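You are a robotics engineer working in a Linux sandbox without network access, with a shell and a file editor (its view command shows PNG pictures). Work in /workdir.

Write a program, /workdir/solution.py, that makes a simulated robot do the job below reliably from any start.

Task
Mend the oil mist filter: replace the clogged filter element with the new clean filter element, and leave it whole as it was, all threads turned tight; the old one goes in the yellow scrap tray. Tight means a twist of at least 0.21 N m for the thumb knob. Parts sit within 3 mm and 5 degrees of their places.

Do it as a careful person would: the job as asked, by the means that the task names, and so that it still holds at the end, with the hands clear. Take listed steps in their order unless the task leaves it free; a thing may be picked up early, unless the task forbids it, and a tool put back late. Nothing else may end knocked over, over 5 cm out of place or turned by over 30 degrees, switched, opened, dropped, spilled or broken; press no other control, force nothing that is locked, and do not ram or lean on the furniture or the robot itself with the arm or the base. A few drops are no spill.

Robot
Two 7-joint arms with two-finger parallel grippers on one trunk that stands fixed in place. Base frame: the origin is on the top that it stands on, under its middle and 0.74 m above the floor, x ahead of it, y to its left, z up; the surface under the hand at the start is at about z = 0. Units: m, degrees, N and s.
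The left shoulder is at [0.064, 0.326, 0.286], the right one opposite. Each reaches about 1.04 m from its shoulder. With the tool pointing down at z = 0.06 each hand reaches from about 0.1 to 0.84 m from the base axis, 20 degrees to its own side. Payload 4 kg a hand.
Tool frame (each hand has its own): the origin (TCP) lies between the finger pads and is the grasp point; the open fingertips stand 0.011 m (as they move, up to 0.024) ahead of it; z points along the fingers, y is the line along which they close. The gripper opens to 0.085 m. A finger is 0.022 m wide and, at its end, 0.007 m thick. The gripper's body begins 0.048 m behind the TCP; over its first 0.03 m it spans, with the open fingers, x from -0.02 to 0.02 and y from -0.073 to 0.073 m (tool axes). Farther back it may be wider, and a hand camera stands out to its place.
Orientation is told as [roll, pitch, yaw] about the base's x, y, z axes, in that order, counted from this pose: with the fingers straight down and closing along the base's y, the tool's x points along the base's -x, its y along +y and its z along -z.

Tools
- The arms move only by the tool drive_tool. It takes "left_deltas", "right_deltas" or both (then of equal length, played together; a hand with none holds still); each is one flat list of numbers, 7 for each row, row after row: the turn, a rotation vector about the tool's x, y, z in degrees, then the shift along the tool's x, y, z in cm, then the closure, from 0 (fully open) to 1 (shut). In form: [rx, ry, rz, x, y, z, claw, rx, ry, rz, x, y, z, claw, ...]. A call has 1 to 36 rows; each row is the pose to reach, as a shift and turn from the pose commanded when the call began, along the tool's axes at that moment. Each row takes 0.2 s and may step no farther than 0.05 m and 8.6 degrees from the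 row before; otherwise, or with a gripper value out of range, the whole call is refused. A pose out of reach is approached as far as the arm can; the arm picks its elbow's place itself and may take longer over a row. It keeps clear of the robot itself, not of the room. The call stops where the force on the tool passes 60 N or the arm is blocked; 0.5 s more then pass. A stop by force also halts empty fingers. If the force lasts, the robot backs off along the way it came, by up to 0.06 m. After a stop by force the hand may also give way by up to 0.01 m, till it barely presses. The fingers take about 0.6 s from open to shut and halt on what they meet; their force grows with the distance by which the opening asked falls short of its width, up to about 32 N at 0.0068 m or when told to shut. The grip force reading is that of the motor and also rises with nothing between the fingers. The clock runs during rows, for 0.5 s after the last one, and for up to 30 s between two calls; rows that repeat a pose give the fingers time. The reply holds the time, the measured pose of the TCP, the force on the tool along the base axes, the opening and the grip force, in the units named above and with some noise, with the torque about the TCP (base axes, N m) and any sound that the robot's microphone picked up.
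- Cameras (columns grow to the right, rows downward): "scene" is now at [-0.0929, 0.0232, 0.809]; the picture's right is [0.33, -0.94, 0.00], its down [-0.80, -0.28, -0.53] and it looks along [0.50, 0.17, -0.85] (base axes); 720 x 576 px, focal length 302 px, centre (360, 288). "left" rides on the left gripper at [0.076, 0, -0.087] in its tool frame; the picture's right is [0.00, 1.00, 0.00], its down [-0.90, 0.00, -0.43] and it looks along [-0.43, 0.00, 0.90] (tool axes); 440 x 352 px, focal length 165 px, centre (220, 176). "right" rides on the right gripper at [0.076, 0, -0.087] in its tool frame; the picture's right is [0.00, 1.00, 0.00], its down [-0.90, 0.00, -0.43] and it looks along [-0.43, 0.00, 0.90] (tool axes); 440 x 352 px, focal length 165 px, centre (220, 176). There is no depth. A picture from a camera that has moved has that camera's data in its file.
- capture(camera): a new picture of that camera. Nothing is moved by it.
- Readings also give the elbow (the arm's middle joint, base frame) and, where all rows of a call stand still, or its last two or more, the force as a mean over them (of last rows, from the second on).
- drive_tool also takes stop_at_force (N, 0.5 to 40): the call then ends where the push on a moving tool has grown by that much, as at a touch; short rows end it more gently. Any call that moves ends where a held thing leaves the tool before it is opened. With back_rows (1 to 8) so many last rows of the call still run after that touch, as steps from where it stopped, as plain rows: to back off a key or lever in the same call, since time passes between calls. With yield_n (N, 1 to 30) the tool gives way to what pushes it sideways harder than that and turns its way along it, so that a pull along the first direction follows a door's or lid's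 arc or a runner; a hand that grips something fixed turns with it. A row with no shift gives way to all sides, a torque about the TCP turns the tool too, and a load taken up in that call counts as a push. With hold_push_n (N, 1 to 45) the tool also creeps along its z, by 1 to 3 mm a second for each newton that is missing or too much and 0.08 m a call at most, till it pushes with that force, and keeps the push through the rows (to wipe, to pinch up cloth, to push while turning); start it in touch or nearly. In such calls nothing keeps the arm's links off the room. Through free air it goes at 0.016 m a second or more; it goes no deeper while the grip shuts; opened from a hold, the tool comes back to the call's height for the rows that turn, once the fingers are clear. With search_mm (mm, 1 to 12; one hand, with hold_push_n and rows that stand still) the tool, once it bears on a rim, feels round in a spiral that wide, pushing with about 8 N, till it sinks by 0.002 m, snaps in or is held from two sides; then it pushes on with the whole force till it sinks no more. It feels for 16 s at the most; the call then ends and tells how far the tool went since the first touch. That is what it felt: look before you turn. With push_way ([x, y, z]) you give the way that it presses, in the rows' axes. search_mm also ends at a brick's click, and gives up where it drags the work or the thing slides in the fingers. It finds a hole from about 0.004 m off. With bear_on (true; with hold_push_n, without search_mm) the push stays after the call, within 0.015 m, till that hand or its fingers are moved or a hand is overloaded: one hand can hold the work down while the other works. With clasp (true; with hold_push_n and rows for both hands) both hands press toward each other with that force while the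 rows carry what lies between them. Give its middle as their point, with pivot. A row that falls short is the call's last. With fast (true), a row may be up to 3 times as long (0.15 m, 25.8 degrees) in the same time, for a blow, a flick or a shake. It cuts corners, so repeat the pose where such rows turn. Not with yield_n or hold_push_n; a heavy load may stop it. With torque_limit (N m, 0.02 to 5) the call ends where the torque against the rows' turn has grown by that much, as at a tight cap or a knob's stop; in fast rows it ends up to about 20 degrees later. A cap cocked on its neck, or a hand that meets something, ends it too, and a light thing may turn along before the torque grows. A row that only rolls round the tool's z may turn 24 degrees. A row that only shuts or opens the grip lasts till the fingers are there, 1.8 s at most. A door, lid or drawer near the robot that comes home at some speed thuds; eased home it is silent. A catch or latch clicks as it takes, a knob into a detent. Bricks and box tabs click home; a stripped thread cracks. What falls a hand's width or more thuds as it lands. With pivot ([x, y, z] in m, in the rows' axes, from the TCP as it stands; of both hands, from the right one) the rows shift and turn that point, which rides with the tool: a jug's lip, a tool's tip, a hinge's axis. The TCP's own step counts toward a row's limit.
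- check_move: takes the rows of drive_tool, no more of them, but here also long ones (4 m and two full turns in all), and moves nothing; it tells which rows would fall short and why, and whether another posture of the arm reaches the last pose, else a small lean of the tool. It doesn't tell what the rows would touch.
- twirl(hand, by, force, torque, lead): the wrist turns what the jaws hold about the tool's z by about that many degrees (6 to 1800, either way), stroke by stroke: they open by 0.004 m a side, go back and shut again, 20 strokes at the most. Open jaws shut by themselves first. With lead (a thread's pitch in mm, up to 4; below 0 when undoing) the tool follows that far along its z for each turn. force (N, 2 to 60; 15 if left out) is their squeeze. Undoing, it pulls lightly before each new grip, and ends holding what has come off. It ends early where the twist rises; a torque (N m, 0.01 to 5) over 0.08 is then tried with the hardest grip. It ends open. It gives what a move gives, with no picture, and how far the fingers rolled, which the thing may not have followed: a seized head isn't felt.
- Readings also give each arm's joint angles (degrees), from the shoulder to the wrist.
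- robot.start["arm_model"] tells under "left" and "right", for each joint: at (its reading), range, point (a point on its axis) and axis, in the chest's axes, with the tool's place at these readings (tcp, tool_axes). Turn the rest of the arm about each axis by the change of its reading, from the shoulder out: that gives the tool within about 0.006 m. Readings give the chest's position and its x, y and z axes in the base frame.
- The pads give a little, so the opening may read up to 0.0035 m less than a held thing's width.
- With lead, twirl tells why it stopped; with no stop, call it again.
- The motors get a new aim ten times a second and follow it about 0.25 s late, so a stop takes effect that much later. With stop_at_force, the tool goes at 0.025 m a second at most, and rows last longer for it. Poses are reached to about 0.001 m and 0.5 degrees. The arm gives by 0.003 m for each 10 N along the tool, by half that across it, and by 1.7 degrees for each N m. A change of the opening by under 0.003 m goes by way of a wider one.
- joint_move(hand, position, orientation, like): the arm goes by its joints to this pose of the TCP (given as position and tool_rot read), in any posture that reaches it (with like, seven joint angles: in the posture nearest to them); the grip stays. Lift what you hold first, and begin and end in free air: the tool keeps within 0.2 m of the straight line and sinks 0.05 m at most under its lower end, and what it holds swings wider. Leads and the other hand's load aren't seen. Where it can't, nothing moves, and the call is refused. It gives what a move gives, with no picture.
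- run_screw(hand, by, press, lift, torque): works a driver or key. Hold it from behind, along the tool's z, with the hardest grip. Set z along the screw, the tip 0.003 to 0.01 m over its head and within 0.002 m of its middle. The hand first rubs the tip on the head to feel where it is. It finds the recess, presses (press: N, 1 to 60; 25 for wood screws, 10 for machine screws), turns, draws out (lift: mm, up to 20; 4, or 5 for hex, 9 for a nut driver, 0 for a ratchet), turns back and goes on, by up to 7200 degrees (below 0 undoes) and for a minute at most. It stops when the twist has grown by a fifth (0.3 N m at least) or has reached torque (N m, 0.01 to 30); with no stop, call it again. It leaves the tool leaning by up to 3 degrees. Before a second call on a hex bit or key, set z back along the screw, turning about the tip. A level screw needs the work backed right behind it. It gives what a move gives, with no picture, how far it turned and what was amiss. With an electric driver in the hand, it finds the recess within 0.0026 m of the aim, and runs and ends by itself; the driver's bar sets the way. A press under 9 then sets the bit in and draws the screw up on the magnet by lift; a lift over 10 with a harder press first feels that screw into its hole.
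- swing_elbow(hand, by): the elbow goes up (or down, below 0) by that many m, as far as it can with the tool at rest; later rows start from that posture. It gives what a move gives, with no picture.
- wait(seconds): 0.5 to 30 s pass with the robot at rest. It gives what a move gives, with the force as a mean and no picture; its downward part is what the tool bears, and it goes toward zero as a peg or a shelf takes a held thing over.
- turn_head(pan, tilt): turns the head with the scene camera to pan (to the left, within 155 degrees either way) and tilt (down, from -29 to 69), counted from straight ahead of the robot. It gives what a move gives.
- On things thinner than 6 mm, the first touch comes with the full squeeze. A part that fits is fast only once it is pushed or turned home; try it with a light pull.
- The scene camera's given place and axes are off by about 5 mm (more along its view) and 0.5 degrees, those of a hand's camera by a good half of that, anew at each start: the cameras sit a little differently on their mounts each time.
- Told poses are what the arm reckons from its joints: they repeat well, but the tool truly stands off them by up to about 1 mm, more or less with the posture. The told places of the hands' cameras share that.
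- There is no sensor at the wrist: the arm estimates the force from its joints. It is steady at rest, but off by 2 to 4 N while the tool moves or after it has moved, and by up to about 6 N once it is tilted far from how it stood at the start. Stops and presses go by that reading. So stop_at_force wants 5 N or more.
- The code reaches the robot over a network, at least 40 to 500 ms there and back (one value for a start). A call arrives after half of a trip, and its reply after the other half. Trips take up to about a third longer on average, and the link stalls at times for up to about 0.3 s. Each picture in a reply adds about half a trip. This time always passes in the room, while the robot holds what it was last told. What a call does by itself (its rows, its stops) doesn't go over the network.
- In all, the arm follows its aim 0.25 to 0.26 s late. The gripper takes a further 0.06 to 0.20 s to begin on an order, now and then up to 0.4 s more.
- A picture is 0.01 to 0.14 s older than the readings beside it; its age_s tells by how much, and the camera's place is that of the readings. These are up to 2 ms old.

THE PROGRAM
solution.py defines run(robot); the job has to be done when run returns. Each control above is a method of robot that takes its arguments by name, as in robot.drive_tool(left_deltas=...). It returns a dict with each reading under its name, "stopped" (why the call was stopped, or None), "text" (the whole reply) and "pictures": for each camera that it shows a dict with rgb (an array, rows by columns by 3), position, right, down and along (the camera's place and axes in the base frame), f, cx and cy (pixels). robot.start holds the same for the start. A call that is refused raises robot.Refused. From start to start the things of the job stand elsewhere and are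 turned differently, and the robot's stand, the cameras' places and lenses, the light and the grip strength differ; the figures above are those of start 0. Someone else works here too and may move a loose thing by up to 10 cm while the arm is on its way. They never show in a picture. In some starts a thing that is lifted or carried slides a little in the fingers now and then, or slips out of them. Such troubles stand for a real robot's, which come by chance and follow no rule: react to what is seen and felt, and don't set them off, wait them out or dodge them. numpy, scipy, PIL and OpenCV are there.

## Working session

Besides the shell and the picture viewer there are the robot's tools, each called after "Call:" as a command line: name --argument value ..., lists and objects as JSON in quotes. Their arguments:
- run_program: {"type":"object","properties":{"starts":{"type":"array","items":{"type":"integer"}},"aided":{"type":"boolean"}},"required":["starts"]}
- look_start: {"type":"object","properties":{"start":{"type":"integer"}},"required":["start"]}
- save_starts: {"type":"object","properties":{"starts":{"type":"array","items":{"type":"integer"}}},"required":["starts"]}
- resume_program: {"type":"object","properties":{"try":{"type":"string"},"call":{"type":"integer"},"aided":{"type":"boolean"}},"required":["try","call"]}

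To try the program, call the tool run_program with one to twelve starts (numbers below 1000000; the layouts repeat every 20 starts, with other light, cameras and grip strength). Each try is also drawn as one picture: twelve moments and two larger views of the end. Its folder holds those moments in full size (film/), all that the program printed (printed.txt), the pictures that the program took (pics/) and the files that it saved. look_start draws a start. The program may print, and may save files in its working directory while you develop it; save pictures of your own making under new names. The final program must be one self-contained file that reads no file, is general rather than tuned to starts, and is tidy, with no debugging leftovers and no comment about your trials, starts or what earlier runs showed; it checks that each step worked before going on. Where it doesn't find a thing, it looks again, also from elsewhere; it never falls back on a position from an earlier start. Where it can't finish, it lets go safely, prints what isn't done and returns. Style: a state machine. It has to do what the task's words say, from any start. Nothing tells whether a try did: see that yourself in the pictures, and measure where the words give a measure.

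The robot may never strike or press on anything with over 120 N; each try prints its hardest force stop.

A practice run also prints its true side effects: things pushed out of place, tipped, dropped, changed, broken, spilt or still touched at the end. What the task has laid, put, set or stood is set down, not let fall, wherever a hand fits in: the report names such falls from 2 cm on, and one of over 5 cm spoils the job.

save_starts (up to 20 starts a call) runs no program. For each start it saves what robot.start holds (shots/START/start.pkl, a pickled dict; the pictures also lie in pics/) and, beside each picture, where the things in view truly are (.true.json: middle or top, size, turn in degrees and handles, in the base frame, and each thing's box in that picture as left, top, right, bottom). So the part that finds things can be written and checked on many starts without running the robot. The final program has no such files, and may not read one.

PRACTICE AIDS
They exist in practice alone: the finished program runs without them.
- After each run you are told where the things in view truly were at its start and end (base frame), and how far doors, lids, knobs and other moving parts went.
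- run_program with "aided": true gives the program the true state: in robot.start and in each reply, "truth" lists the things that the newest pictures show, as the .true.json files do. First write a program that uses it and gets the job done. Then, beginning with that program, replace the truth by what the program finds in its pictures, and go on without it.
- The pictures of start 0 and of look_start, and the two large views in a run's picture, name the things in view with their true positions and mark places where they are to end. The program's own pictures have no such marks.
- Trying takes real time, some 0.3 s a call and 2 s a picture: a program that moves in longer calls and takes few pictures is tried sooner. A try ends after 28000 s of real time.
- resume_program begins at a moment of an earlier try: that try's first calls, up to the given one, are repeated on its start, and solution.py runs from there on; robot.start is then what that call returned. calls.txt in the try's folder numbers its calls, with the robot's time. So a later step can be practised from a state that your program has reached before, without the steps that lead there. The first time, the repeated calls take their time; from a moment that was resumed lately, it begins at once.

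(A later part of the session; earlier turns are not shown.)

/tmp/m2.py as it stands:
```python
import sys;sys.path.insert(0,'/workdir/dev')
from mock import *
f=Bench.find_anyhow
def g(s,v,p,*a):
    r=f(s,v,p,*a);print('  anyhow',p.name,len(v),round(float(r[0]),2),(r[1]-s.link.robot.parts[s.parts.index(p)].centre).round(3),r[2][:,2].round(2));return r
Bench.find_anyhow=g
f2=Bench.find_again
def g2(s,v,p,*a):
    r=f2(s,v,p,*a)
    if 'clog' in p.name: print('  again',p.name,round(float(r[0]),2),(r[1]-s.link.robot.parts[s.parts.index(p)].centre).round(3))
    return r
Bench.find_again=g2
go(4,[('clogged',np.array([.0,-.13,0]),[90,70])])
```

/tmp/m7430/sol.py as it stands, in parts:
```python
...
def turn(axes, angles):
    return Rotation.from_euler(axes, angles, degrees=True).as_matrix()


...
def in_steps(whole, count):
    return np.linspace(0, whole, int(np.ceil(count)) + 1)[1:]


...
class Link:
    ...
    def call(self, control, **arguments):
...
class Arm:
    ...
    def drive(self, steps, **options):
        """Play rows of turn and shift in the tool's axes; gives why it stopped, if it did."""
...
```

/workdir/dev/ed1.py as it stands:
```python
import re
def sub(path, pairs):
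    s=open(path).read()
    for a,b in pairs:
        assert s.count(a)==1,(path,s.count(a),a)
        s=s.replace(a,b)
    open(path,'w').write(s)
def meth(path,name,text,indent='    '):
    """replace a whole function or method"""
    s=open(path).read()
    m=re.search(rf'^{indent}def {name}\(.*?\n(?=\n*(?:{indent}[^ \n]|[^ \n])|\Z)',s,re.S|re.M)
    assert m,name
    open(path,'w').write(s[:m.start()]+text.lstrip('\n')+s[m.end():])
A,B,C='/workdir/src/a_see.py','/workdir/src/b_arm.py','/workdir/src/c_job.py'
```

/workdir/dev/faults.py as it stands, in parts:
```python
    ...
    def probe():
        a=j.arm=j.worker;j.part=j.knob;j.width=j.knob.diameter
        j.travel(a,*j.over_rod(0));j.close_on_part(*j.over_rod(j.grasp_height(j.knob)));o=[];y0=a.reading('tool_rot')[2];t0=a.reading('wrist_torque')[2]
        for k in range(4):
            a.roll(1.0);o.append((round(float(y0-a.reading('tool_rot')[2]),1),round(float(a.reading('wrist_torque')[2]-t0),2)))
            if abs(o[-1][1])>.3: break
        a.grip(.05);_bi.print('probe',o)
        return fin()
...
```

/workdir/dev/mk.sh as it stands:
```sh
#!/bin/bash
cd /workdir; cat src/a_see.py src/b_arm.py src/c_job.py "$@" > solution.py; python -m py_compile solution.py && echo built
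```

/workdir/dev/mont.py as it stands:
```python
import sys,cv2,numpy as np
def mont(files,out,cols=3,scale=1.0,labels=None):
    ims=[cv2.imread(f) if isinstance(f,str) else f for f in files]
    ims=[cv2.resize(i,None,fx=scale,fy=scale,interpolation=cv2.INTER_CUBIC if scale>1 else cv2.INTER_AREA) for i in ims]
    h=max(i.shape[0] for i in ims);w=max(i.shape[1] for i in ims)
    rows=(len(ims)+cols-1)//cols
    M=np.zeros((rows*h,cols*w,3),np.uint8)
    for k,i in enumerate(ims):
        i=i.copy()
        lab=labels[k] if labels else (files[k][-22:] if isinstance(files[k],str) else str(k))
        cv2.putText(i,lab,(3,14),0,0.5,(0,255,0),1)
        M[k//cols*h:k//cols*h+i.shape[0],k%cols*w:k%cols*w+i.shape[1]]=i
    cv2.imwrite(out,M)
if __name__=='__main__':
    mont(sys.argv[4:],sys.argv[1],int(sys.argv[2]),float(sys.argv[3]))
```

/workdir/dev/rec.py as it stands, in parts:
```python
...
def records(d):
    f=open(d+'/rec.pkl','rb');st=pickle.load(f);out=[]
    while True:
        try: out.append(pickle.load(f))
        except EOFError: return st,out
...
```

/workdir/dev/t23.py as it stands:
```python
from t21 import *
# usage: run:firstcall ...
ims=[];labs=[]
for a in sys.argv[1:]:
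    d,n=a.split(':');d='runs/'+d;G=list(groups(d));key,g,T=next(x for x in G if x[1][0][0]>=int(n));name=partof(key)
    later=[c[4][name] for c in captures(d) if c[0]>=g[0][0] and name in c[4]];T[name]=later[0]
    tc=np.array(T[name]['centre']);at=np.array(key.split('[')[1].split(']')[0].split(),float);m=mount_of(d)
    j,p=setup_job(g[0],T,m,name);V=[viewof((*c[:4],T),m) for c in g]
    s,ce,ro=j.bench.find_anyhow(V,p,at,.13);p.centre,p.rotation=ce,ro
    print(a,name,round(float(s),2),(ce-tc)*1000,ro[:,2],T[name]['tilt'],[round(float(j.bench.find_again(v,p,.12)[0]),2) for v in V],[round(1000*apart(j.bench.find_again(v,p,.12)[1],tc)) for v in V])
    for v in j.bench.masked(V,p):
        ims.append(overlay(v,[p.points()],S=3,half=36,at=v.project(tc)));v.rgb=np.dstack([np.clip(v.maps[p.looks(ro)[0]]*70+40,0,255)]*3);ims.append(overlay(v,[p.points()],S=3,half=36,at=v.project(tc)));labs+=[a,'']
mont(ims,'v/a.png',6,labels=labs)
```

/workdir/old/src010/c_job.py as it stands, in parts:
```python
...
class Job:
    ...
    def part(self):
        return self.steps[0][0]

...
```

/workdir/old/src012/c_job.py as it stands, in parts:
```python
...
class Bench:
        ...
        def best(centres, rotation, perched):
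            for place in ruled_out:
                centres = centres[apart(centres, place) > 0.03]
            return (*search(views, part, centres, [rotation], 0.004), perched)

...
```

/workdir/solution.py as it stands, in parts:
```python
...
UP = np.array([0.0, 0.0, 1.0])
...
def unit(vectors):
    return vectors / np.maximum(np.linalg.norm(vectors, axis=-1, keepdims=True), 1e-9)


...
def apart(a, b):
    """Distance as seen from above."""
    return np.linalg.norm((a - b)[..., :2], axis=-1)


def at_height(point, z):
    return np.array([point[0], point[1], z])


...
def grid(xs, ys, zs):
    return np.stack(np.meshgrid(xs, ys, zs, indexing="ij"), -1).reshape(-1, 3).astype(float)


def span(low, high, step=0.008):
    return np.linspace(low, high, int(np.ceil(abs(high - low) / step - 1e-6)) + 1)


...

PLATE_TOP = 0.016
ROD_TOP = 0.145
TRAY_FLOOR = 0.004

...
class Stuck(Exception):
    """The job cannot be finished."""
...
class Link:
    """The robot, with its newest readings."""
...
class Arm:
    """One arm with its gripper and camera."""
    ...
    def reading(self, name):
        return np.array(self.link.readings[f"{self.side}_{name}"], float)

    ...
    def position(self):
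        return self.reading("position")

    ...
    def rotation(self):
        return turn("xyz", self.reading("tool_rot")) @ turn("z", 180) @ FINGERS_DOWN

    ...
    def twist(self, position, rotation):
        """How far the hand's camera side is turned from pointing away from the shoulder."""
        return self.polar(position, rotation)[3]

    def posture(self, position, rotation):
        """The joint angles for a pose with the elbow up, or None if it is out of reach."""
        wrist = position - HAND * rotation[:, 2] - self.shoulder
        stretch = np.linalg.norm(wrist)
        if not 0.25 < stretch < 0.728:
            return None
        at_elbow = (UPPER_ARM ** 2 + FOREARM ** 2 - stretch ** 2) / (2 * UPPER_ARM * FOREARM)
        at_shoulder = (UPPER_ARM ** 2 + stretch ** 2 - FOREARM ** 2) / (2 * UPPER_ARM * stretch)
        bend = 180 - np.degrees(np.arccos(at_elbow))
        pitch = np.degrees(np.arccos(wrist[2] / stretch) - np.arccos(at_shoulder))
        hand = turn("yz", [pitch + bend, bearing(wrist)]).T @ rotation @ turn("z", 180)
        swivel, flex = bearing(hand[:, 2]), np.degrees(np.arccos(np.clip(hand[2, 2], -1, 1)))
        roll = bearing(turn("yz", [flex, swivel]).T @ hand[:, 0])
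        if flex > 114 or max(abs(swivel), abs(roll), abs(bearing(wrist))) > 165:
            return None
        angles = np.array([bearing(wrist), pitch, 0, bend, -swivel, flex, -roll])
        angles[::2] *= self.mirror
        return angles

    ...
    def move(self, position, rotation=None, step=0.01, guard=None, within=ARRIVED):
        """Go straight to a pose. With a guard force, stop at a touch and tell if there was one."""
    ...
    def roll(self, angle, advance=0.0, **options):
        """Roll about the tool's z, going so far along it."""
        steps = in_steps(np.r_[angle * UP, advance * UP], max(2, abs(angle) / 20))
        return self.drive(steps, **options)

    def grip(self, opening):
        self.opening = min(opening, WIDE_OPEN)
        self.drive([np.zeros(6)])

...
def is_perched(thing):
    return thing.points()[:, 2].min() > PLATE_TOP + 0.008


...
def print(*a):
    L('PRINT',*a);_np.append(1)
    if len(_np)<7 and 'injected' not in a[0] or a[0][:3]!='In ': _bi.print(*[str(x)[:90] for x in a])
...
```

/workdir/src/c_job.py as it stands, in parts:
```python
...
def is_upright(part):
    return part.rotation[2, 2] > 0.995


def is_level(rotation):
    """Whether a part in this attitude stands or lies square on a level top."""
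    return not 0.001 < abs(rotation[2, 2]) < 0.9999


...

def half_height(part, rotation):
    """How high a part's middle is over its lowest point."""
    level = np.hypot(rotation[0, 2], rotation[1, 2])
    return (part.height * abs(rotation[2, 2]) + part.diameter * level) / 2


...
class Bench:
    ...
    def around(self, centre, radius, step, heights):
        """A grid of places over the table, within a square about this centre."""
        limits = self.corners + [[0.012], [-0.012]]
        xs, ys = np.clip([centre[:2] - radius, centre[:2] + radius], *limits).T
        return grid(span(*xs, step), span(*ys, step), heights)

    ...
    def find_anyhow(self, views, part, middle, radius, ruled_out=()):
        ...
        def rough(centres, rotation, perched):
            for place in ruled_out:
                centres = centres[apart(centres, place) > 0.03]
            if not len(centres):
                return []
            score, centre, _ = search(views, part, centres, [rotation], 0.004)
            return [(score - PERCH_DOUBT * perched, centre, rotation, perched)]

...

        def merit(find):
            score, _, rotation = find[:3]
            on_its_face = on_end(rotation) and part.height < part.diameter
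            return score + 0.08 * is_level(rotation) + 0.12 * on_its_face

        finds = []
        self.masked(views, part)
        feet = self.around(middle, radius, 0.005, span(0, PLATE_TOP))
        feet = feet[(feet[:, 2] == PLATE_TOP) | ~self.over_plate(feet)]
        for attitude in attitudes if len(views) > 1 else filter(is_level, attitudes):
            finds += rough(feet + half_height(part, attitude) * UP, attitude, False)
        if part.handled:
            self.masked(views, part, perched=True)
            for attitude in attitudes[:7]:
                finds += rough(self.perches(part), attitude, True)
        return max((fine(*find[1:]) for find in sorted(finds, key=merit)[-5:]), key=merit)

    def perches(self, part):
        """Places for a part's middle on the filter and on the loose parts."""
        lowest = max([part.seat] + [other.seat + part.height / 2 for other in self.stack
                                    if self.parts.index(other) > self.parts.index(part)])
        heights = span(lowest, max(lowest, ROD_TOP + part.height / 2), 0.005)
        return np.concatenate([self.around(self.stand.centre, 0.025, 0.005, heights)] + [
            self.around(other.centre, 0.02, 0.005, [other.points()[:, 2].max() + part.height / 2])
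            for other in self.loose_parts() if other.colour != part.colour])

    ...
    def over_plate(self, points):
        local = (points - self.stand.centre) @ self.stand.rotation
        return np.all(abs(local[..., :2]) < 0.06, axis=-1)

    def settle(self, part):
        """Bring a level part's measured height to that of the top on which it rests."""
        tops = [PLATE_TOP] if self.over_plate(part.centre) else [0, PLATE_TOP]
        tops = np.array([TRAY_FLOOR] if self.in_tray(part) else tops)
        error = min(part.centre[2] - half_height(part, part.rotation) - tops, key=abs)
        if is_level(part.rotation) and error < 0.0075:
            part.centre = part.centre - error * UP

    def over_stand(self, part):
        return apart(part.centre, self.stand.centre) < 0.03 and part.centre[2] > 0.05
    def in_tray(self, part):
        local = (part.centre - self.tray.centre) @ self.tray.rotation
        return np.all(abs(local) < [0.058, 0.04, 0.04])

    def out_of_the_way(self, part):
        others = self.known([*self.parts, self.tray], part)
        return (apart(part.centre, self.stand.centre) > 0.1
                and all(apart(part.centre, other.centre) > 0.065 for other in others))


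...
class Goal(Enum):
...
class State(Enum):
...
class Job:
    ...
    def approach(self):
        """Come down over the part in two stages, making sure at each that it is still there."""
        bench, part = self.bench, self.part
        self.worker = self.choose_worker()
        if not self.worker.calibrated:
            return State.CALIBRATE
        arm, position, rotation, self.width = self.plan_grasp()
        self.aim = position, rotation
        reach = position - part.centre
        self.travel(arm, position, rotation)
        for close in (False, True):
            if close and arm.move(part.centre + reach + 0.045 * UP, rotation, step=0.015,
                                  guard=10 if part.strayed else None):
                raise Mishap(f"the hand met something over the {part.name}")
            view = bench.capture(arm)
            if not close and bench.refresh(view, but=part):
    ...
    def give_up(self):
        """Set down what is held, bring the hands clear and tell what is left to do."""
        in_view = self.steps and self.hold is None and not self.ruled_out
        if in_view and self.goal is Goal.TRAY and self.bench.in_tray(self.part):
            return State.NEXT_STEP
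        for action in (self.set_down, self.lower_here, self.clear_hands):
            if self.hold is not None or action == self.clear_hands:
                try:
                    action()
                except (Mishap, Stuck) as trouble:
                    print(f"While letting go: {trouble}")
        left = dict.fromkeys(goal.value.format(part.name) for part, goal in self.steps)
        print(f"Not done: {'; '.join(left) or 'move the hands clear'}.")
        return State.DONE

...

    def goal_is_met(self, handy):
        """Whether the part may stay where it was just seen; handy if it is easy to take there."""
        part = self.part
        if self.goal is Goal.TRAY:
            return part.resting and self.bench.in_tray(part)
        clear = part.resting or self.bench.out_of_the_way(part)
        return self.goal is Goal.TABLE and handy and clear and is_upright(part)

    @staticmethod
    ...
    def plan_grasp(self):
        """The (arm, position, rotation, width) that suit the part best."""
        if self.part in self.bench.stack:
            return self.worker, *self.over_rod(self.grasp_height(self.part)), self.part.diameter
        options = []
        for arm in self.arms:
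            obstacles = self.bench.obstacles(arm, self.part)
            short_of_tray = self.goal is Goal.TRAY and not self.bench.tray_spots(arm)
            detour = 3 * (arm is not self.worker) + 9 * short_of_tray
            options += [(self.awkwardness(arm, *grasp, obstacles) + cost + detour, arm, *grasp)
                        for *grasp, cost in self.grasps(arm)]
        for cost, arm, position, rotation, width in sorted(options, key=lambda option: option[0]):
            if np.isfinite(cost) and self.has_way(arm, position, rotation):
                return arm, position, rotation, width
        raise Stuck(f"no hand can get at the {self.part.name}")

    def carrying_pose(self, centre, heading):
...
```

View /workdir/v/a.png

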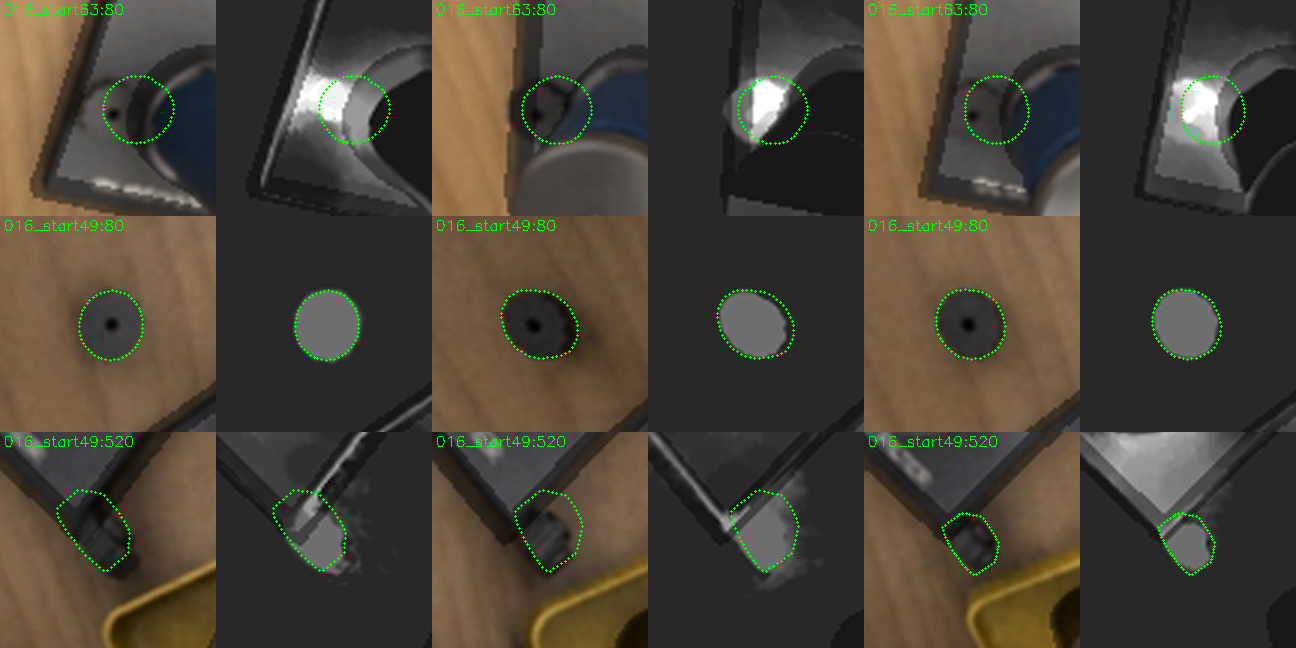

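```bash
cd /workdir; export OMP_NUM_THREADS=1; python - <<'E'
import sys;sys.path.insert(0,'dev')
from ed1 import *
sub(A,[("PLATE_TOP = 0.016\n","PLATE_TOP = 0.016\nFOOT_RADIUS = 0.033\n")])
sub(C,[("""        feet = self.around(middle, radius, 0.005, span(0, PLATE_TOP))
        feet = feet[(feet[:, 2] == PLATE_TOP) | ~self.over_plate(feet)]
        for attitude in attitudes if len(views) > 1 else filter(is_level, attitudes):
            finds += rough(feet + half_height(part, attitude) * UP, attitude, False)
""","""        feet = self.footholds(middle, radius)
        for attitude in attitudes if len(views) > 1 else filter(is_level, attitudes):
            free = feet[apart(self.off_foot(part, feet, attitude), feet) < 0.003]
            finds += rough(free + half_height(part, attitude) * UP, attitude, False)
"""),
("""    def perches(self, part):
""","""    def footholds(self, middle, radius):
        \"\"\"Places for a part's lowest point: on the plate, on the table or on something flat.\"\"\"
        feet = self.around(middle, radius, 0.005, span(0, PLATE_TOP))
        past, z = self.past_plate(feet), feet[:, 2]
        return feet[(past < 0) & (z == PLATE_TOP) | (past > -0.005) & (z == 0) | (past > 0.04)]

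    def perches(self, part):
"""),
("""        arm, position, rotation, self.width = self.plan_grasp()
""","""        plan = self.plan_grasp()
        if plan is None:
            self.misses.append(part.centre)
            return State.NEXT_STEP if self.is_scrapped() else State.STUDY
        arm, position, rotation, self.width = plan
"""),
('''"""The (arm, position, rotation, width) that suit the part best."""''','''"""The (arm, position, rotation, width) that suit the part best, if a hand can get at it."""'''),
("""        raise Stuck(f"no hand can get at the {self.part.name}")
""","""        return None
"""),
("""        in_view = self.steps and self.hold is None and not self.ruled_out
        if in_view and self.goal is Goal.TRAY and self.bench.in_tray(self.part):
""","""        if self.steps and self.hold is None and not self.ruled_out and self.is_scrapped():
"""),
("""    def goal_is_met(self, handy):
""","""    def is_scrapped(self):
        return self.goal is Goal.TRAY and self.bench.in_tray(self.part)

    def goal_is_met(self, handy):
"""),
("""        if self.goal is Goal.TRAY:
            return part.resting and self.bench.in_tray(part)
        clear = part.resting or self.bench.out_of_the_way(part)
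        return self.goal is Goal.TABLE and handy and clear and is_upright(part)
""","""        if self.goal is Goal.TABLE:
            return handy and is_upright(part) and (part.resting or self.bench.out_of_the_way(part))
        return part.resting and self.is_scrapped()
"""),
])
meth(C,'over_plate','''
    def past_plate(self, points):
        """How far these points are outside the edge of the stand's plate."""
        local = (points - self.stand.centre) @ self.stand.rotation
        return abs(local[..., :2]).max(axis=-1) - self.stand.corners[:, 0].max()

    def off_foot(self, part, centres, rotation):
        """The nearest centres at which a level part does not cut into the stand's foot ring."""
        outward = unit((centres - self.stand.centre) * [1, 1, 0])
        least = FOOT_RADIUS + half_height(part, rotation, outward)
        overlap = np.maximum(least - apart(centres, self.stand.centre), 0) * is_level(rotation)
        return centres + overlap[..., None] * outward
''')
meth(C,'settle','''
    def settle(self, part):
        """Bring a level part's measured place onto the top on which it rests."""
        tops = [PLATE_TOP] if self.past_plate(part.centre) < -0.005 else [0, PLATE_TOP]
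        tops = np.array([TRAY_FLOOR] if self.in_tray(part) else tops)
        error = min(part.centre[2] - half_height(part, part.rotation) - tops, key=abs)
        if is_level(part.rotation) and error < 0.0075:
            part.centre = self.off_foot(part, part.centre, part.rotation) - error * UP
''')
meth(C,'half_height','''
def half_height(part, rotation, way=UP):
    """How far a part reaches from its middle, upward or another way."""
    along = np.minimum(abs(way @ rotation[:, 2]), 1)
    return (part.height * along + part.diameter * np.sqrt(1 - along ** 2)) / 2
''',indent='')
E
dev/mk.sh; awk 'length>100 {print FNR": "$0}' solution.py; sed -n '/^def is_perched/,/^class Bench/p' src/c_job.py; python -W ignore dev/t23.py 016_start63:80 016_start49:470 016_start49:477 016_start49:505 016_start49:520 014_start49:80 013_start29:485
```

```text
built
def is_perched(thing):
    return thing.points()[:, 2].min() > PLATE_TOP + 0.008


def half_height(part, rotation, way=UP):
    """How far a part reaches from its middle, upward or another way."""
    along = np.minimum(abs(way @ rotation[:, 2]), 1)
    return (part.height * along + part.diameter * np.sqrt(1 - along ** 2)) / 2


def in_sight(view):
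    """The middle and the radius of the stretch of bench that a camera shows well."""
    return view.position, 1.1 * view.position[2]


class Bench:
016_start63:80 thumb knob 0.59 [10.1 -1.7  9.7] [0.7 0.7 0. ] 0 [0.69, 0.31, 0.56] [12, 10, 11]
016_start49:470 thumb knob 0.78 [-2.1 -0.4  4.1] [-0.8 -0.2  0.5] 90 [0.31, 0.79, 0.72] [5, 3, 2]
016_start49:477 thumb knob 0.68 [0.9 1.7 5.2] [-1.  -0.3  0. ] 90 [0.61, 0.41, 0.74] [2, 6, 2]
016_start49:505 thumb knob 0.72 [1.1 2.4 6.4] [-1.  -0.2  0. ] 90 [0.64, 0.41, 0.74] [2, 5, 3]
016_start49:520 thumb knob 0.62 [ 2.1  4.4 12.8] [-1.  -0.2  0. ] 90 [0.46, 0.44, 0.68] [6, 6, 5]
014_start49:80 thumb knob 0.61 [ 0.5  0.5 -1.6] [0. 0. 1.] 0 [0.3, 0.17, 0.76] [14, 92, 1]
013_start29:485 thumb knob 0.71 [-0.3  0.8 -6.2] [0. 0. 1.] 180 [0.71, 0.16, 0.82] [1, 72, 1]
```

```bash
cd /workdir; export OMP_NUM_THREADS=1; python - <<'E'
import sys;sys.path.insert(0,'dev')
from ed1 import *
meth(C,'footholds','''
    def can_bear(self, feet):
        """Where a part's lowest point may be: on the plate, the table or something flat apart."""
        past, z = self.past_plate(feet), feet[:, 2]
        return (past < 0) & (z == PLATE_TOP) | (past > -0.005) & (z == 0) | (past > 0.04)
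''')
sub(C,[("        feet = self.footholds(middle, radius)\n","""        feet = self.around(middle, radius, 0.005, span(0, PLATE_TOP))
        feet = feet[self.can_bear(feet)]
""")])
meth(C,'settle','''
    def settle(self, part):
        """Bring a level part's measured place onto the top on which it rests."""
        if is_level(part.rotation) and not is_perched(part):
            feet = grid(*part.centre[:2], [0, PLATE_TOP])
            tops = np.array([TRAY_FLOOR] if self.in_tray(part) else feet[self.can_bear(feet), 2])
            heights = tops + half_height(part, part.rotation)
            height = heights[np.argmin(abs(heights - part.centre[2]))]
            part.centre = at_height(self.off_foot(part, part.centre, part.rotation), height)
''')
E
dev/mk.sh; awk 'length>100 {print FNR": "$0}' solution.py; (timeout 500 python -W ignore /tmp/m2.py | tail -1 | cut -c1-200 &) ; timeout 500 python -W ignore dev/mock.py 1 2 | cut -c1-200
cat > /tmp/probe.py <<'E'


def run(robot):
    link=Link(robot);a=Arm(link,'right',16)
    def st(n): print(n,a.position,a.reading('tool_rot'),a.reading('ft_force'),a.reading('wrist_torque'),a.reading('grip_width'))
    st('start');print(robot.start.get('stopped'),robot.start.get('fingers rolled'),robot.start.get('strokes'))
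    a.opening=.05;a.roll(a.twist(a.position,a.rotation));a.move(np.array([.3395,.2545,a.position[2]]));st('centred')
    a.grip(0);st('grip')
    for k in range(5):
        a.roll(-1.0);st('undo')
E
dev/mk.sh /tmp/probe.py
```

```text
built
4 [('clogged', array([ 0.  , -0.13,  0.  ]), [90, 70])] OK 363 calls 2 jm 16 s survey calibrate search study agl set_down | approach unscrew lift set_down | agl set_down | agl set_down | agl set_down 
The filter is whole and tight, with the clean element; the old one is in the tray.
1 () OK 365 calls 2 jm 14 s survey calibrate search study agl turn_up set_down | approach unscrew lift set_down | agl set_down | agl set_down | agl set_down | agl set_down | agl set_down | agl mount c
The filter is whole and tight, with the clean element; the old one is in the tray.
2 () OK 345 calls 2 jm 13 s survey calibrate search study agl set_down | approach unscrew lift set_down | agl set_down | agl set_down | agl set_down | agl set_down | agl set_down | agl mount check_sea
built
```

Call:
resume_program --try "015_start106" --call 346

```text
start 106: the program ran to its end; ended at 713 s after 8 calls; force stops 0; side effects: mf knob is still touched; picture: runs/017_start106/film.png
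truly, at the start (base frame, m): filter stand middle [0.343, 0.25, 0.073], turned -95.0 degrees; clean filter element middle [0.332, 0.448, 0.028], turned 12.0 degrees; filter housing middle [0.343, 0.25, 0.078], turned -95.0 degrees; charcoal disc middle [0.343, 0.25, 0.124], turned -95.0 degrees; vent hood middle [0.343, 0.25, 0.131], turned -95.0 degrees; thumb knob middle [0.343, 0.25, 0.146], turned -95.0 degrees; scrap tray top [0.372, -0.064, 0.004], turned -121.0 degrees; yellow scrap tray middle [0.372, -0.064, 0.015], turned -121.0 degrees; spares board middle [0.308, 0.56, 0.008], turned -83.0 degrees; filter leaflet middle [0.586, 0.305, 0.133], turned -93.0 degrees
truly, at the end (base frame, m): filter stand middle [0.34, 0.254, 0.073], turned -98.0 degrees; clean filter element middle [0.34, 0.255, 0.074], turned -47.0 degrees; filter housing middle [0.34, 0.254, 0.078], turned -98.0 degrees; charcoal disc middle [0.34, 0.253, 0.124], turned -99.0 degrees; vent hood middle [0.34, 0.253, 0.131], turned -99.0 degrees; thumb knob middle [0.34, 0.254, 0.146], turned -176.0 degrees; clogged filter element middle [0.375, -0.069, 0.032], turned -120.0 degrees; scrap tray top [0.372, -0.064, 0.004], turned -121.0 degrees; filter leaflet middle [0.586, 0.305, 0.133], turned -93.0 degrees; spares board middle [0.308, 0.56, 0.008], turned -83.0 degrees; yellow scrap tray middle [0.372, -0.064, 0.015], turned -121.0 degrees
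start [0.3392 0.2548 0.1617] [ -0.2  -0.3 117.6] [ 0.5  0.6 -0.6] [-0.08 -0.09 -0.06] 0.0475
the twist at the wrist rose to the torque asked for 325.0 4
centred [0.3392 0.2552 0.1621] [-1.000e-01  3.000e-01 -1.154e+02] [ 0.6 -0.5 -1.8] [ 0.03 -0.1  -0.06] 0.0505
grip [0.3391 0.2541 0.1625] [   0.     0.3 -115.3] [ 0.1 -0.4 -1.1] [-0.11 -0.16  0.01] 0.0308
undo [0.3391 0.2541 0.1624] [   0.     0.3 -114.8] [-1.1 -0.1 -0.5] [-0.02 -0.18 -0.1 ] 0.0308
undo [0.3391 0.2541 0.1623] [   0.     0.3 -113.6] [-0.7 -1.2  0.4] [ 0.17 -0.1  -0.05] 0.0305
undo [0.3391 0.2541 0.1623] [ 1.000e-01  4.000e-01 -1.127e+02] [-0.5 -0.5 -2. ] [0.09 0.01 0.07] 0.0305
undo [0.3391 0.2541 0.1622] [ 1.000e-01  4.000e-01 -1.116e+02] [-0.3  3.1  0.3] [-0.34 -0.14  0.11] 0.03
undo [0.3391 0.2541 0.1621] [ 1.000e-01  4.000e-01 -1.107e+02] [ 1.4  2.6 -0.6] [-0.23  0.03  0.08] 0.03
```

```bash
cd /workdir; cat > /tmp/probe.py <<'E'


def run(robot):
    link=Link(robot);a=Arm(link,'right',16)
    def st(n):
        T=[]
        for _ in range(4): link.call('wait',seconds=.5);T.append(a.reading('wrist_torque')[2])
        print(n,a.reading('tool_rot')[2],np.round(np.mean(T),2))
    a.opening=.05;a.roll(a.twist(a.position,a.rotation));a.move(np.array([.3395,.2545,a.position[2]]))
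    for k in range(3): a.roll(1.0);st('free')
    a.grip(0);st('grip')
    for k in range(6):
        a.roll(1.0);st('tighten')
    for k in range(6):
        a.roll(-1.0);st('undo')
E
dev/mk.sh /tmp/probe.py
```

```text
built
```

Call:
resume_program --try "015_start106" --call 346

```text
start 106: the program ran to its end; ended at 795 s after 82 calls; force stops 0; side effects: mf knob is still touched; picture: runs/018_start106/film.png
truly, at the start (base frame, m): filter stand middle [0.343, 0.25, 0.073], turned -95.0 degrees; clean filter element middle [0.332, 0.448, 0.028], turned 12.0 degrees; filter housing middle [0.343, 0.25, 0.078], turned -95.0 degrees; charcoal disc middle [0.343, 0.25, 0.124], turned -95.0 degrees; vent hood middle [0.343, 0.25, 0.131], turned -95.0 degrees; thumb knob middle [0.343, 0.25, 0.146], turned -95.0 degrees; scrap tray top [0.372, -0.064, 0.004], turned -121.0 degrees; yellow scrap tray middle [0.372, -0.064, 0.015], turned -121.0 degrees; spares board middle [0.308, 0.56, 0.008], turned -83.0 degrees; filter leaflet middle [0.586, 0.305, 0.133], turned -93.0 degrees
truly, at the end (base frame, m): filter stand middle [0.34, 0.254, 0.073], turned -98.0 degrees; filter housing middle [0.34, 0.254, 0.078], turned -98.0 degrees; vent hood middle [0.34, 0.253, 0.131], turned -99.0 degrees; thumb knob middle [0.34, 0.254, 0.146], turned 175.0 degrees; clogged filter element middle [0.375, -0.069, 0.032], turned -120.0 degrees; scrap tray top [0.372, -0.064, 0.004], turned -121.0 degrees; filter leaflet middle [0.586, 0.305, 0.133], turned -93.0 degrees; spares board middle [0.308, 0.56, 0.008], turned -83.0 degrees; yellow scrap tray middle [0.372, -0.064, 0.015], turned -121.0 degrees
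free -116.3 0.1
free -117.3 0.04
free -118.3 -0.02
grip -118.0 0.05
tighten -119.1 0.07
tighten -120.0 0.18
tighten -121.2 0.21
tighten -122.0 0.14
tighten -123.3 0.24
tighten -124.0 0.19
undo -123.0 0.07
undo -122.0 0.15
undo -121.0 0.23
undo -119.9 0.3
undo -119.0 0.27
undo -118.3 0.19
```

```bash
cd /workdir; cat > /tmp/probe.py <<'E'


def run(robot):
    link=Link(robot);a=Arm(link,'right',16)
    def truth():
        t=link.call('capture',camera='right')['truth'];t={x['name']:x for x in (t.get('things',t) if isinstance(t,dict) else t)}
        return t['thumb knob'],t['filter stand']
    a.opening=.05;a.roll(a.twist(a.position,a.rotation));k,s=truth();print(k)
    a.move(np.array([*k['centre'][:2],a.position[2]]))
    y0=a.reading('tool_rot')[2];cmd=0
    def st(n):
        y,T,w=a.reading('tool_rot')[2],a.reading('wrist_torque')[2],a.reading('grip_width');k,s=truth()
        print(n,cmd,'lag',round(cmd-((y0-y+180)%360-180),1),'Tz',T,'w',w,'knob',k['yaw'],'stand',s['yaw'])
    for k in range(3): a.roll(3.0);cmd+=3;st('free')
    a.grip(0);st('grip')
    for k in range(12):
        a.roll(3.0);cmd+=3;st('tighten')
        if a.reading('wrist_torque')[2]>.8: break
    for k in range(8):
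        a.roll(-5.0);cmd-=5;st('undo')
E
dev/mk.sh /tmp/probe.py
```

```text
built
```

Call:
resume_program --try "015_start106" --call 346 --aided true

```text
start 106: the program ran to its end; ended at 736 s after 51 calls; force stops 0; side effects: mf knob is still touched; picture: runs/019_start106/film.png
truly, at the start (base frame, m): filter stand middle [0.343, 0.25, 0.073], turned -95.0 degrees; clean filter element middle [0.332, 0.448, 0.028], turned 12.0 degrees; filter housing middle [0.343, 0.25, 0.078], turned -95.0 degrees; charcoal disc middle [0.343, 0.25, 0.124], turned -95.0 degrees; vent hood middle [0.343, 0.25, 0.131], turned -95.0 degrees; thumb knob middle [0.343, 0.25, 0.146], turned -95.0 degrees; scrap tray top [0.372, -0.064, 0.004], turned -121.0 degrees; yellow scrap tray middle [0.372, -0.064, 0.015], turned -121.0 degrees; spares board middle [0.308, 0.56, 0.008], turned -83.0 degrees; filter leaflet middle [0.586, 0.305, 0.133], turned -93.0 degrees
truly, at the end (base frame, m): filter stand middle [0.34, 0.254, 0.073], turned -98.0 degrees; filter housing middle [0.34, 0.254, 0.078], turned -98.0 degrees; vent hood middle [0.34, 0.253, 0.131], turned -99.0 degrees; thumb knob middle [0.34, 0.254, 0.146], turned -144.0 degrees; clogged filter element middle [0.375, -0.069, 0.032], turned -120.0 degrees; scrap tray top [0.372, -0.064, 0.004], turned -121.0 degrees; filter leaflet middle [0.586, 0.305, 0.133], turned -93.0 degrees; spares board middle [0.308, 0.56, 0.008], turned -83.0 degrees; yellow scrap tray middle [0.372, -0.064, 0.015], turned -121.0 degrees
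{'name': 'thumb knob', 'centre': [0.34, 0.254, 0.146], 'size': [0.032, 0.032, 0.019], 'yaw': -176.0, 'tilt': 0, 'foot_top_z': [0.137, 0.156]}
free 3 lag -0.2 Tz 0.05 w 0.0505 knob -176.0 stand -98.0
free 6 lag -0.1 Tz 0.08 w 0.0505 knob -176.0 stand -98.0
free 9 lag 0.1 Tz 0.01 w 0.0505 knob -176.0 stand -98.0
grip 9 lag 0.2 Tz 0.15 w 0.0316 knob -176.0 stand -98.0
tighten 12 lag 0.6 Tz 0.51 w 0.0316 knob -178.0 stand -98.0
tighten 15 lag 0.6 Tz 0.38 w 0.0316 knob 179.0 stand -98.0
tighten 18 lag 0.5 Tz 0.29 w 0.0316 knob 179.0 stand -98.0
tighten 21 lag 0.7 Tz 0.45 w 0.0321 knob 179.0 stand -98.0
tighten 24 lag 0.4 Tz 0.32 w 0.0316 knob 178.0 stand -98.0
tighten 27 lag 0.7 Tz 0.28 w 0.0316 knob 178.0 stand -98.0
tighten 30 lag 0.4 Tz 0.22 w 0.0316 knob 178.0 stand -98.0
tighten 33 lag 0.3 Tz 0.16 w 0.0313 knob 178.0 stand -98.0
tighten 36 lag 0.1 Tz 0.09 w 0.0308 knob 178.0 stand -98.0
tighten 39 lag 0.0 Tz 0.0 w 0.0305 knob 178.0 stand -98.0
tighten 42 lag 0.5 Tz 0.1 w 0.03 knob 178.0 stand -98.0
tighten 45 lag 0.8 Tz 0.39 w 0.0297 knob 177.0 stand -98.0
undo 40 lag -0.8 Tz -0.14 w 0.0297 knob -179.0 stand -98.0
undo 35 lag -0.6 Tz -0.23 w 0.0297 knob -174.0 stand -98.0
undo 30 lag -0.4 Tz -0.26 w 0.0297 knob -169.0 stand -98.0
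undo 25 lag -0.5 Tz -0.01 w 0.0297 knob -164.0 stand -98.0
undo 20 lag -0.4 Tz 0.14 w 0.0297 knob -159.0 stand -98.0
undo 15 lag -0.1 Tz 0.13 w 0.0297 knob -154.0 stand -98.0
undo 10 lag -0.3 Tz -0.01 w 0.0297 knob -149.0 stand -98.0
undo 5 lag -0.3 Tz -0.17 w 0.0297 knob -144.0 stand -98.0
```

```bash
cd /workdir; grep -H probe runs/*/printed.txt | cut -c6-120; python - <<'E'
s=open('/tmp/probe.py').read()
s=s[:s.index("    for k in range(3): a.roll(3.0)")]+'''    a.roll(-2.0);cmd-=2;a.grip(0);st('grip');print('force',a.reading('gripper_force'))
    for k in range(26):
        a.roll(4.0);cmd+=4;st('tighten')
        if 'sound' in link.readings['text']: print(link.readings['text'][-100:])
    for k in range(12):
        a.roll(-4.0);cmd-=4;st('undo')
'''
open('/tmp/probe.py','w').write(s)
E
dev/mk.sh /tmp/probe.py
```

```text
013_start22/printed.txt:probe [(0.4, 0.41)]
013_start38/printed.txt:probe [(0.4, 0.2), (1.1, 0.09), (1.9, 0.38)]
016_start106/printed.txt:probe [(0.4, 0.32)]
built
```

Call:
resume_program --try "015_start106" --call 346 --aided true

```text
start 106: the program ran to its end; ended at 756 s after 82 calls; force stops 0; side effects: mf knob is still touched; picture: runs/020_start106/film.png
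truly, at the start (base frame, m): filter stand middle [0.343, 0.25, 0.073], turned -95.0 degrees; clean filter element middle [0.332, 0.448, 0.028], turned 12.0 degrees; filter housing middle [0.343, 0.25, 0.078], turned -95.0 degrees; charcoal disc middle [0.343, 0.25, 0.124], turned -95.0 degrees; vent hood middle [0.343, 0.25, 0.131], turned -95.0 degrees; thumb knob middle [0.343, 0.25, 0.146], turned -95.0 degrees; scrap tray top [0.372, -0.064, 0.004], turned -121.0 degrees; yellow scrap tray middle [0.372, -0.064, 0.015], turned -121.0 degrees; spares board middle [0.308, 0.56, 0.008], turned -83.0 degrees; filter leaflet middle [0.586, 0.305, 0.133], turned -93.0 degrees
truly, at the end (base frame, m): filter stand middle [0.34, 0.254, 0.073], turned -98.0 degrees; filter housing middle [0.34, 0.253, 0.078], turned -98.0 degrees; vent hood middle [0.34, 0.253, 0.131], turned -99.0 degrees; thumb knob middle [0.34, 0.254, 0.146], turned 165.0 degrees; clogged filter element middle [0.375, -0.069, 0.032], turned -120.0 degrees; scrap tray top [0.372, -0.064, 0.004], turned -121.0 degrees; filter leaflet middle [0.586, 0.305, 0.133], turned -93.0 degrees; spares board middle [0.308, 0.56, 0.008], turned -83.0 degrees; yellow scrap tray middle [0.372, -0.064, 0.015], turned -121.0 degrees
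{'name': 'thumb knob', 'centre': [0.34, 0.254, 0.146], 'size': [0.032, 0.032, 0.019], 'yaw': -176.0, 'tilt': 0, 'foot_top_z': [0.137, 0.156]}
grip -2 lag 0.0 Tz 0.14 w 0.0305 knob -176.0 stand -98.0
force 34.9
tighten 2 lag 0.8 Tz 0.38 w 0.0305 knob -179.0 stand -98.0
tighten 6 lag 0.9 Tz 0.6 w 0.0305 knob 177.0 stand -98.0
tighten 10 lag 1.1 Tz 0.57 w 0.0305 knob 174.0 stand -98.0
tighten 14 lag 0.9 Tz 0.62 w 0.0305 knob 170.0 stand -98.0
tighten 18 lag 1.1 Tz 0.68 w 0.0308 knob 168.0 stand -98.0
tighten 22 lag 0.9 Tz 0.69 w 0.0313 knob 167.0 stand -98.0
tighten 26 lag 0.7 Tz 0.44 w 0.0316 knob 167.0 stand -98.0
tighten 30 lag 0.5 Tz 0.38 w 0.0316 knob 166.0 stand -98.0
tighten 34 lag 0.4 Tz 0.36 w 0.0321 knob 166.0 stand -98.0
tighten 38 lag 0.5 Tz 0.23 w 0.0316 knob 166.0 stand -98.0
tighten 42 lag 0.4 Tz 0.15 w 0.0316 knob 166.0 stand -98.0
tighten 46 lag 0.3 Tz 0.15 w 0.0313 knob 166.0 stand -98.0
tighten 50 lag 0.2 Tz 0.12 w 0.0305 knob 166.0 stand -98.0
tighten 54 lag 0.2 Tz 0.23 w 0.03 knob 166.0 stand -98.0
tighten 58 lag 1.1 Tz 0.69 w 0.0297 knob 166.0 stand -98.0
tighten 62 lag 1.3 Tz 0.73 w 0.0297 knob 163.0 stand -98.0
tighten 66 lag 1.4 Tz 0.85 w 0.03 knob 160.0 stand -98.0
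tighten 70 lag 1.2 Tz 0.5 w 0.03 knob 156.0 stand -98.0
tighten 74 lag 1.0 Tz 0.7 w 0.0308 knob 156.0 stand -98.0
tighten 78 lag 0.7 Tz 0.45 w 0.0313 knob 155.0 stand -98.0
tighten 82 lag 0.3 Tz 0.3 w 0.0316 knob 155.0 stand -98.0
tighten 86 lag 0.6 Tz 0.46 w 0.0316 knob 155.0 stand -98.0
tighten 90 lag 0.4 Tz 0.33 w 0.0321 knob 155.0 stand -98.0
tighten 94 lag 0.6 Tz 0.26 w 0.0316 knob 155.0 stand -98.0
tighten 98 lag 0.4 Tz 0.13 w 0.0316 knob 155.0 stand -98.0
tighten 102 lag 0.3 Tz 0.23 w 0.0313 knob 155.0 stand -98.0
undo 98 lag -1.4 Tz -0.49 w 0.0313 knob 155.0 stand -98.0
undo 94 lag -1.0 Tz -0.32 w 0.0316 knob 155.0 stand -98.0
undo 90 lag -1.1 Tz -0.34 w 0.0321 knob 155.0 stand -98.0
undo 86 lag -0.6 Tz -0.31 w 0.0321 knob 156.0 stand -98.0
undo 82 lag -0.6 Tz -0.28 w 0.0316 knob 156.0 stand -98.0
undo 78 lag -0.4 Tz -0.12 w 0.0313 knob 156.0 stand -98.0
undo 74 lag -0.1 Tz -0.08 w 0.0308 knob 156.0 stand -98.0
undo 70 lag -0.2 Tz 0.13 w 0.0305 knob 156.0 stand -98.0
undo 66 lag -0.8 Tz -0.45 w 0.0297 knob 156.0 stand -98.0
undo 62 lag -1.4 Tz -0.6 w 0.0297 knob 158.0 stand -98.0
undo 58 lag -1.2 Tz -0.29 w 0.0297 knob 162.0 stand -98.0
undo 54 lag -0.9 Tz -0.53 w 0.0297 knob 165.0 stand -98.0
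```

```bash
cd /workdir; export OMP_NUM_THREADS=1; cat > dev/t28.py <<'E'
from rec import *
S=[];W=[]
for d in sorted(glob.glob('runs/01[1346]_*')):
    st,R=records(d);prev=st
    for n,(name,k,r) in enumerate(R,1):
        if isinstance(r,str): continue
        if name in('swing_elbow','twirl'):
            h=k['hand'];dp=(np.array(r[h+'_position'])-prev[h+'_position'])*1000
            (S if name[0]=='s' else W).append((round(float(np.hypot(*dp[:2])),1),d[5:],n,r.get('strokes')))
        if 'right_position' in r: prev=r
print(len(S),sorted(S)[-8:]);print(len(W),sorted(W)[-8:])
E
timeout 500 python -W ignore dev/t28.py
cat > /tmp/probe.py <<'E'


def run(robot):
    print(robot.start['right_position'],robot.start['right_tool_rot'],robot.start['right_joint angles'],robot.start['stopped'])
E
dev/mk.sh /tmp/probe.py
```

```text
305 [(1.0, '011_start4', 643, None), (1.0, '014_start40', 520, None), (1.0, '016_start49', 723, None), (1.1, '011_start10', 18, None), (1.1, '011_start4', 39, None), (1.1, '014_start56', 18, None), (1.1, '016_start49', 675, None), (1.1, '016_start58', 651, None)]
34 [(1.8, '014_start40', 521, 4), (1.8, '014_start48', 357, 4), (2.0, '013_start34', 394, 5), (2.7, '011_start16', 356, 4), (2.8, '011_start10', 349, 4), (2.8, '016_start49', 724, 4), (3.1, '013_start35', 463, 4), (3.1, '016_start58', 652, 4)]
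built
```

Call:
resume_program --try "015_start106" --call 345

```text
start 106: the program ran to its end; ended at 671 s after 0 calls; force stops 0; side effects: none; picture: runs/021_start106/film.png
truly, at the start (base frame, m): filter stand middle [0.343, 0.25, 0.073], turned -95.0 degrees; clean filter element middle [0.332, 0.448, 0.028], turned 12.0 degrees; filter housing middle [0.343, 0.25, 0.078], turned -95.0 degrees; charcoal disc middle [0.343, 0.25, 0.124], turned -95.0 degrees; vent hood middle [0.343, 0.25, 0.131], turned -95.0 degrees; thumb knob middle [0.343, 0.25, 0.146], turned -95.0 degrees; scrap tray top [0.372, -0.064, 0.004], turned -121.0 degrees; yellow scrap tray middle [0.372, -0.064, 0.015], turned -121.0 degrees; spares board middle [0.308, 0.56, 0.008], turned -83.0 degrees; filter leaflet middle [0.586, 0.305, 0.133], turned -93.0 degrees
truly, at the end (base frame, m): filter stand middle [0.34, 0.254, 0.073], turned -98.0 degrees; clean filter element middle [0.34, 0.255, 0.074], turned -47.0 degrees; filter housing middle [0.34, 0.254, 0.078], turned -98.0 degrees; charcoal disc middle [0.34, 0.253, 0.124], turned -99.0 degrees; vent hood middle [0.34, 0.253, 0.131], turned -99.0 degrees; thumb knob middle [0.34, 0.254, 0.147], turned 159.0 degrees; clogged filter element middle [0.375, -0.069, 0.032], turned -120.0 degrees; scrap tray top [0.372, -0.064, 0.004], turned -121.0 degrees; filter leaflet middle [0.586, 0.305, 0.133], turned -93.0 degrees; spares board middle [0.308, 0.56, 0.008], turned -83.0 degrees; yellow scrap tray middle [0.372, -0.064, 0.015], turned -121.0 degrees
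[0.3421, 0.2531, 0.1624] [-0.1, 0.2, -115.7] [59.6, 54.4, -12.5, 47.7, 10.2, 78.5, -4.7] None
```

```bash
cd /workdir; cat > /tmp/probe.py <<'E'


def run(robot):
    link=Link(robot);a=Arm(link,'right',16);a.opening=0
    def st(n):
        t=link.call('capture',camera='right')['truth'];t={x['name']:x for x in (t.get('things',t) if isinstance(t,dict) else t)}
        k,s=t['thumb knob'],t['filter stand']
        print(n,a.position,a.reading('tool_rot')[2],a.reading('ft_force'),a.reading('wrist_torque')[2],a.reading('grip_width'),'knob',k['centre'],k['yaw'],k['tilt'],'stand',s['centre'][:2],s['yaw'])
    st('down')
    for k in range(5): a.roll(25,.0003);st('roll')
E
dev/mk.sh /tmp/probe.py
```

```text
built
```

Call:
resume_program --try "015_start106" --call 310 --aided true

```text
start 106: the program ran to its end; ended at 578 s after 11 calls; force stops 0; side effects: mf knob is still touched; picture: runs/022_start106/film.png
truly, at the start (base frame, m): filter stand middle [0.343, 0.25, 0.073], turned -95.0 degrees; clean filter element middle [0.332, 0.448, 0.028], turned 12.0 degrees; filter housing middle [0.343, 0.25, 0.078], turned -95.0 degrees; charcoal disc middle [0.343, 0.25, 0.124], turned -95.0 degrees; vent hood middle [0.343, 0.25, 0.131], turned -95.0 degrees; thumb knob middle [0.343, 0.25, 0.146], turned -95.0 degrees; scrap tray top [0.372, -0.064, 0.004], turned -121.0 degrees; yellow scrap tray middle [0.372, -0.064, 0.015], turned -121.0 degrees; spares board middle [0.308, 0.56, 0.008], turned -83.0 degrees; filter leaflet middle [0.586, 0.305, 0.133], turned -93.0 degrees
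truly, at the end (base frame, m): filter stand middle [0.343, 0.251, 0.073], turned -95.0 degrees; clean filter element middle [0.342, 0.251, 0.074], turned -44.0 degrees; filter housing middle [0.343, 0.251, 0.078], turned -95.0 degrees; charcoal disc middle [0.342, 0.25, 0.124], turned -95.0 degrees; vent hood middle [0.342, 0.25, 0.131], turned -95.0 degrees; thumb knob middle [0.343, 0.251, 0.152], turned 98.0 degrees; clogged filter element middle [0.375, -0.069, 0.032], turned -120.0 degrees; scrap tray top [0.372, -0.064, 0.004], turned -121.0 degrees; filter leaflet middle [0.586, 0.305, 0.133], turned -93.0 degrees; spares board middle [0.308, 0.56, 0.008], turned -83.0 degrees; yellow scrap tray middle [0.372, -0.064, 0.015], turned -121.0 degrees
down [0.3418 0.2513 0.1677] -115.9 [-1.6 -4.4  1.8] 0.2 0.0297 knob [0.343, 0.251, 0.152] -137.0 0 stand [0.343, 0.251] -95.0
roll [0.342  0.2511 0.1677] -141.0 [-1.5 -1.1  0.6] 0.2 0.0297 knob [0.343, 0.251, 0.152] -162.0 0 stand [0.343, 0.251] -95.0
roll [0.3421 0.251  0.1676] -165.6 [ 0.2 -5.4  1.1] 0.16 0.0297 knob [0.343, 0.251, 0.152] 173.0 0 stand [0.343, 0.251] -95.0
roll [0.3421 0.2508 0.1675] 169.0 [-1.  -6.4  2.1] 0.19 0.0297 knob [0.343, 0.251, 0.152] 147.0 0 stand [0.343, 0.251] -95.0
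roll [0.342  0.2507 0.1671] 144.1 [-0.2 -6.6  1.5] -0.07 0.0297 knob [0.343, 0.251, 0.152] 123.0 0 stand [0.343, 0.251] -95.0
roll [0.3419 0.2507 0.167 ] 119.4 [-3.7 -6.9  1.2] 0.07 0.0297 knob [0.343, 0.251, 0.152] 98.0 0 stand [0.343, 0.251] -95.0
```

```bash
cd /workdir; cat > /tmp/probe.py <<'E'


def run(robot):
    link=Link(robot);a=Arm(link,'right',16);a.opening=0;R=a.rotation
    def st(n,cap=True):
        o=[n,a.position,a.reading('ft_force'),a.reading('grip_width'),a.reading('joint angles').round()[[2,4,6]],link.readings['stopped'] or '']
        t=link.call('capture',camera='right')['truth'];t={x['name']:x for x in (t.get('things',t) if isinstance(t,dict) else t)}
        k,s=t['thumb knob'],t['filter stand']
        print(*o,'knob',k['yaw'],'stand',s['centre'][:2],s['yaw'])
    a.roll(125,.0015);a.roll(0,-.005);a.roll(0,.005);a.grip(.043)
    a.move(np.array([.3422,.2516,.1663]),turn('z',-125)@R);st('start')
    for k in range(7):
        a.roll(-250);a.grip(0);a.roll(250,.0007,torque_limit=.3);st('stroke');a.grip(.043)
    for n in (13,26):
        for ang in (-250,250):
            p=a.position;w=np.r_[ang*UP,0,0,0];a.drive(in_steps(w,n)[:n//2]);q=a.position;a.drive(in_steps(w,n)[:n-n//2]);print(n,ang,(q-p).round(4))
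E
dev/mk.sh /tmp/probe.py
```

```text
built
```

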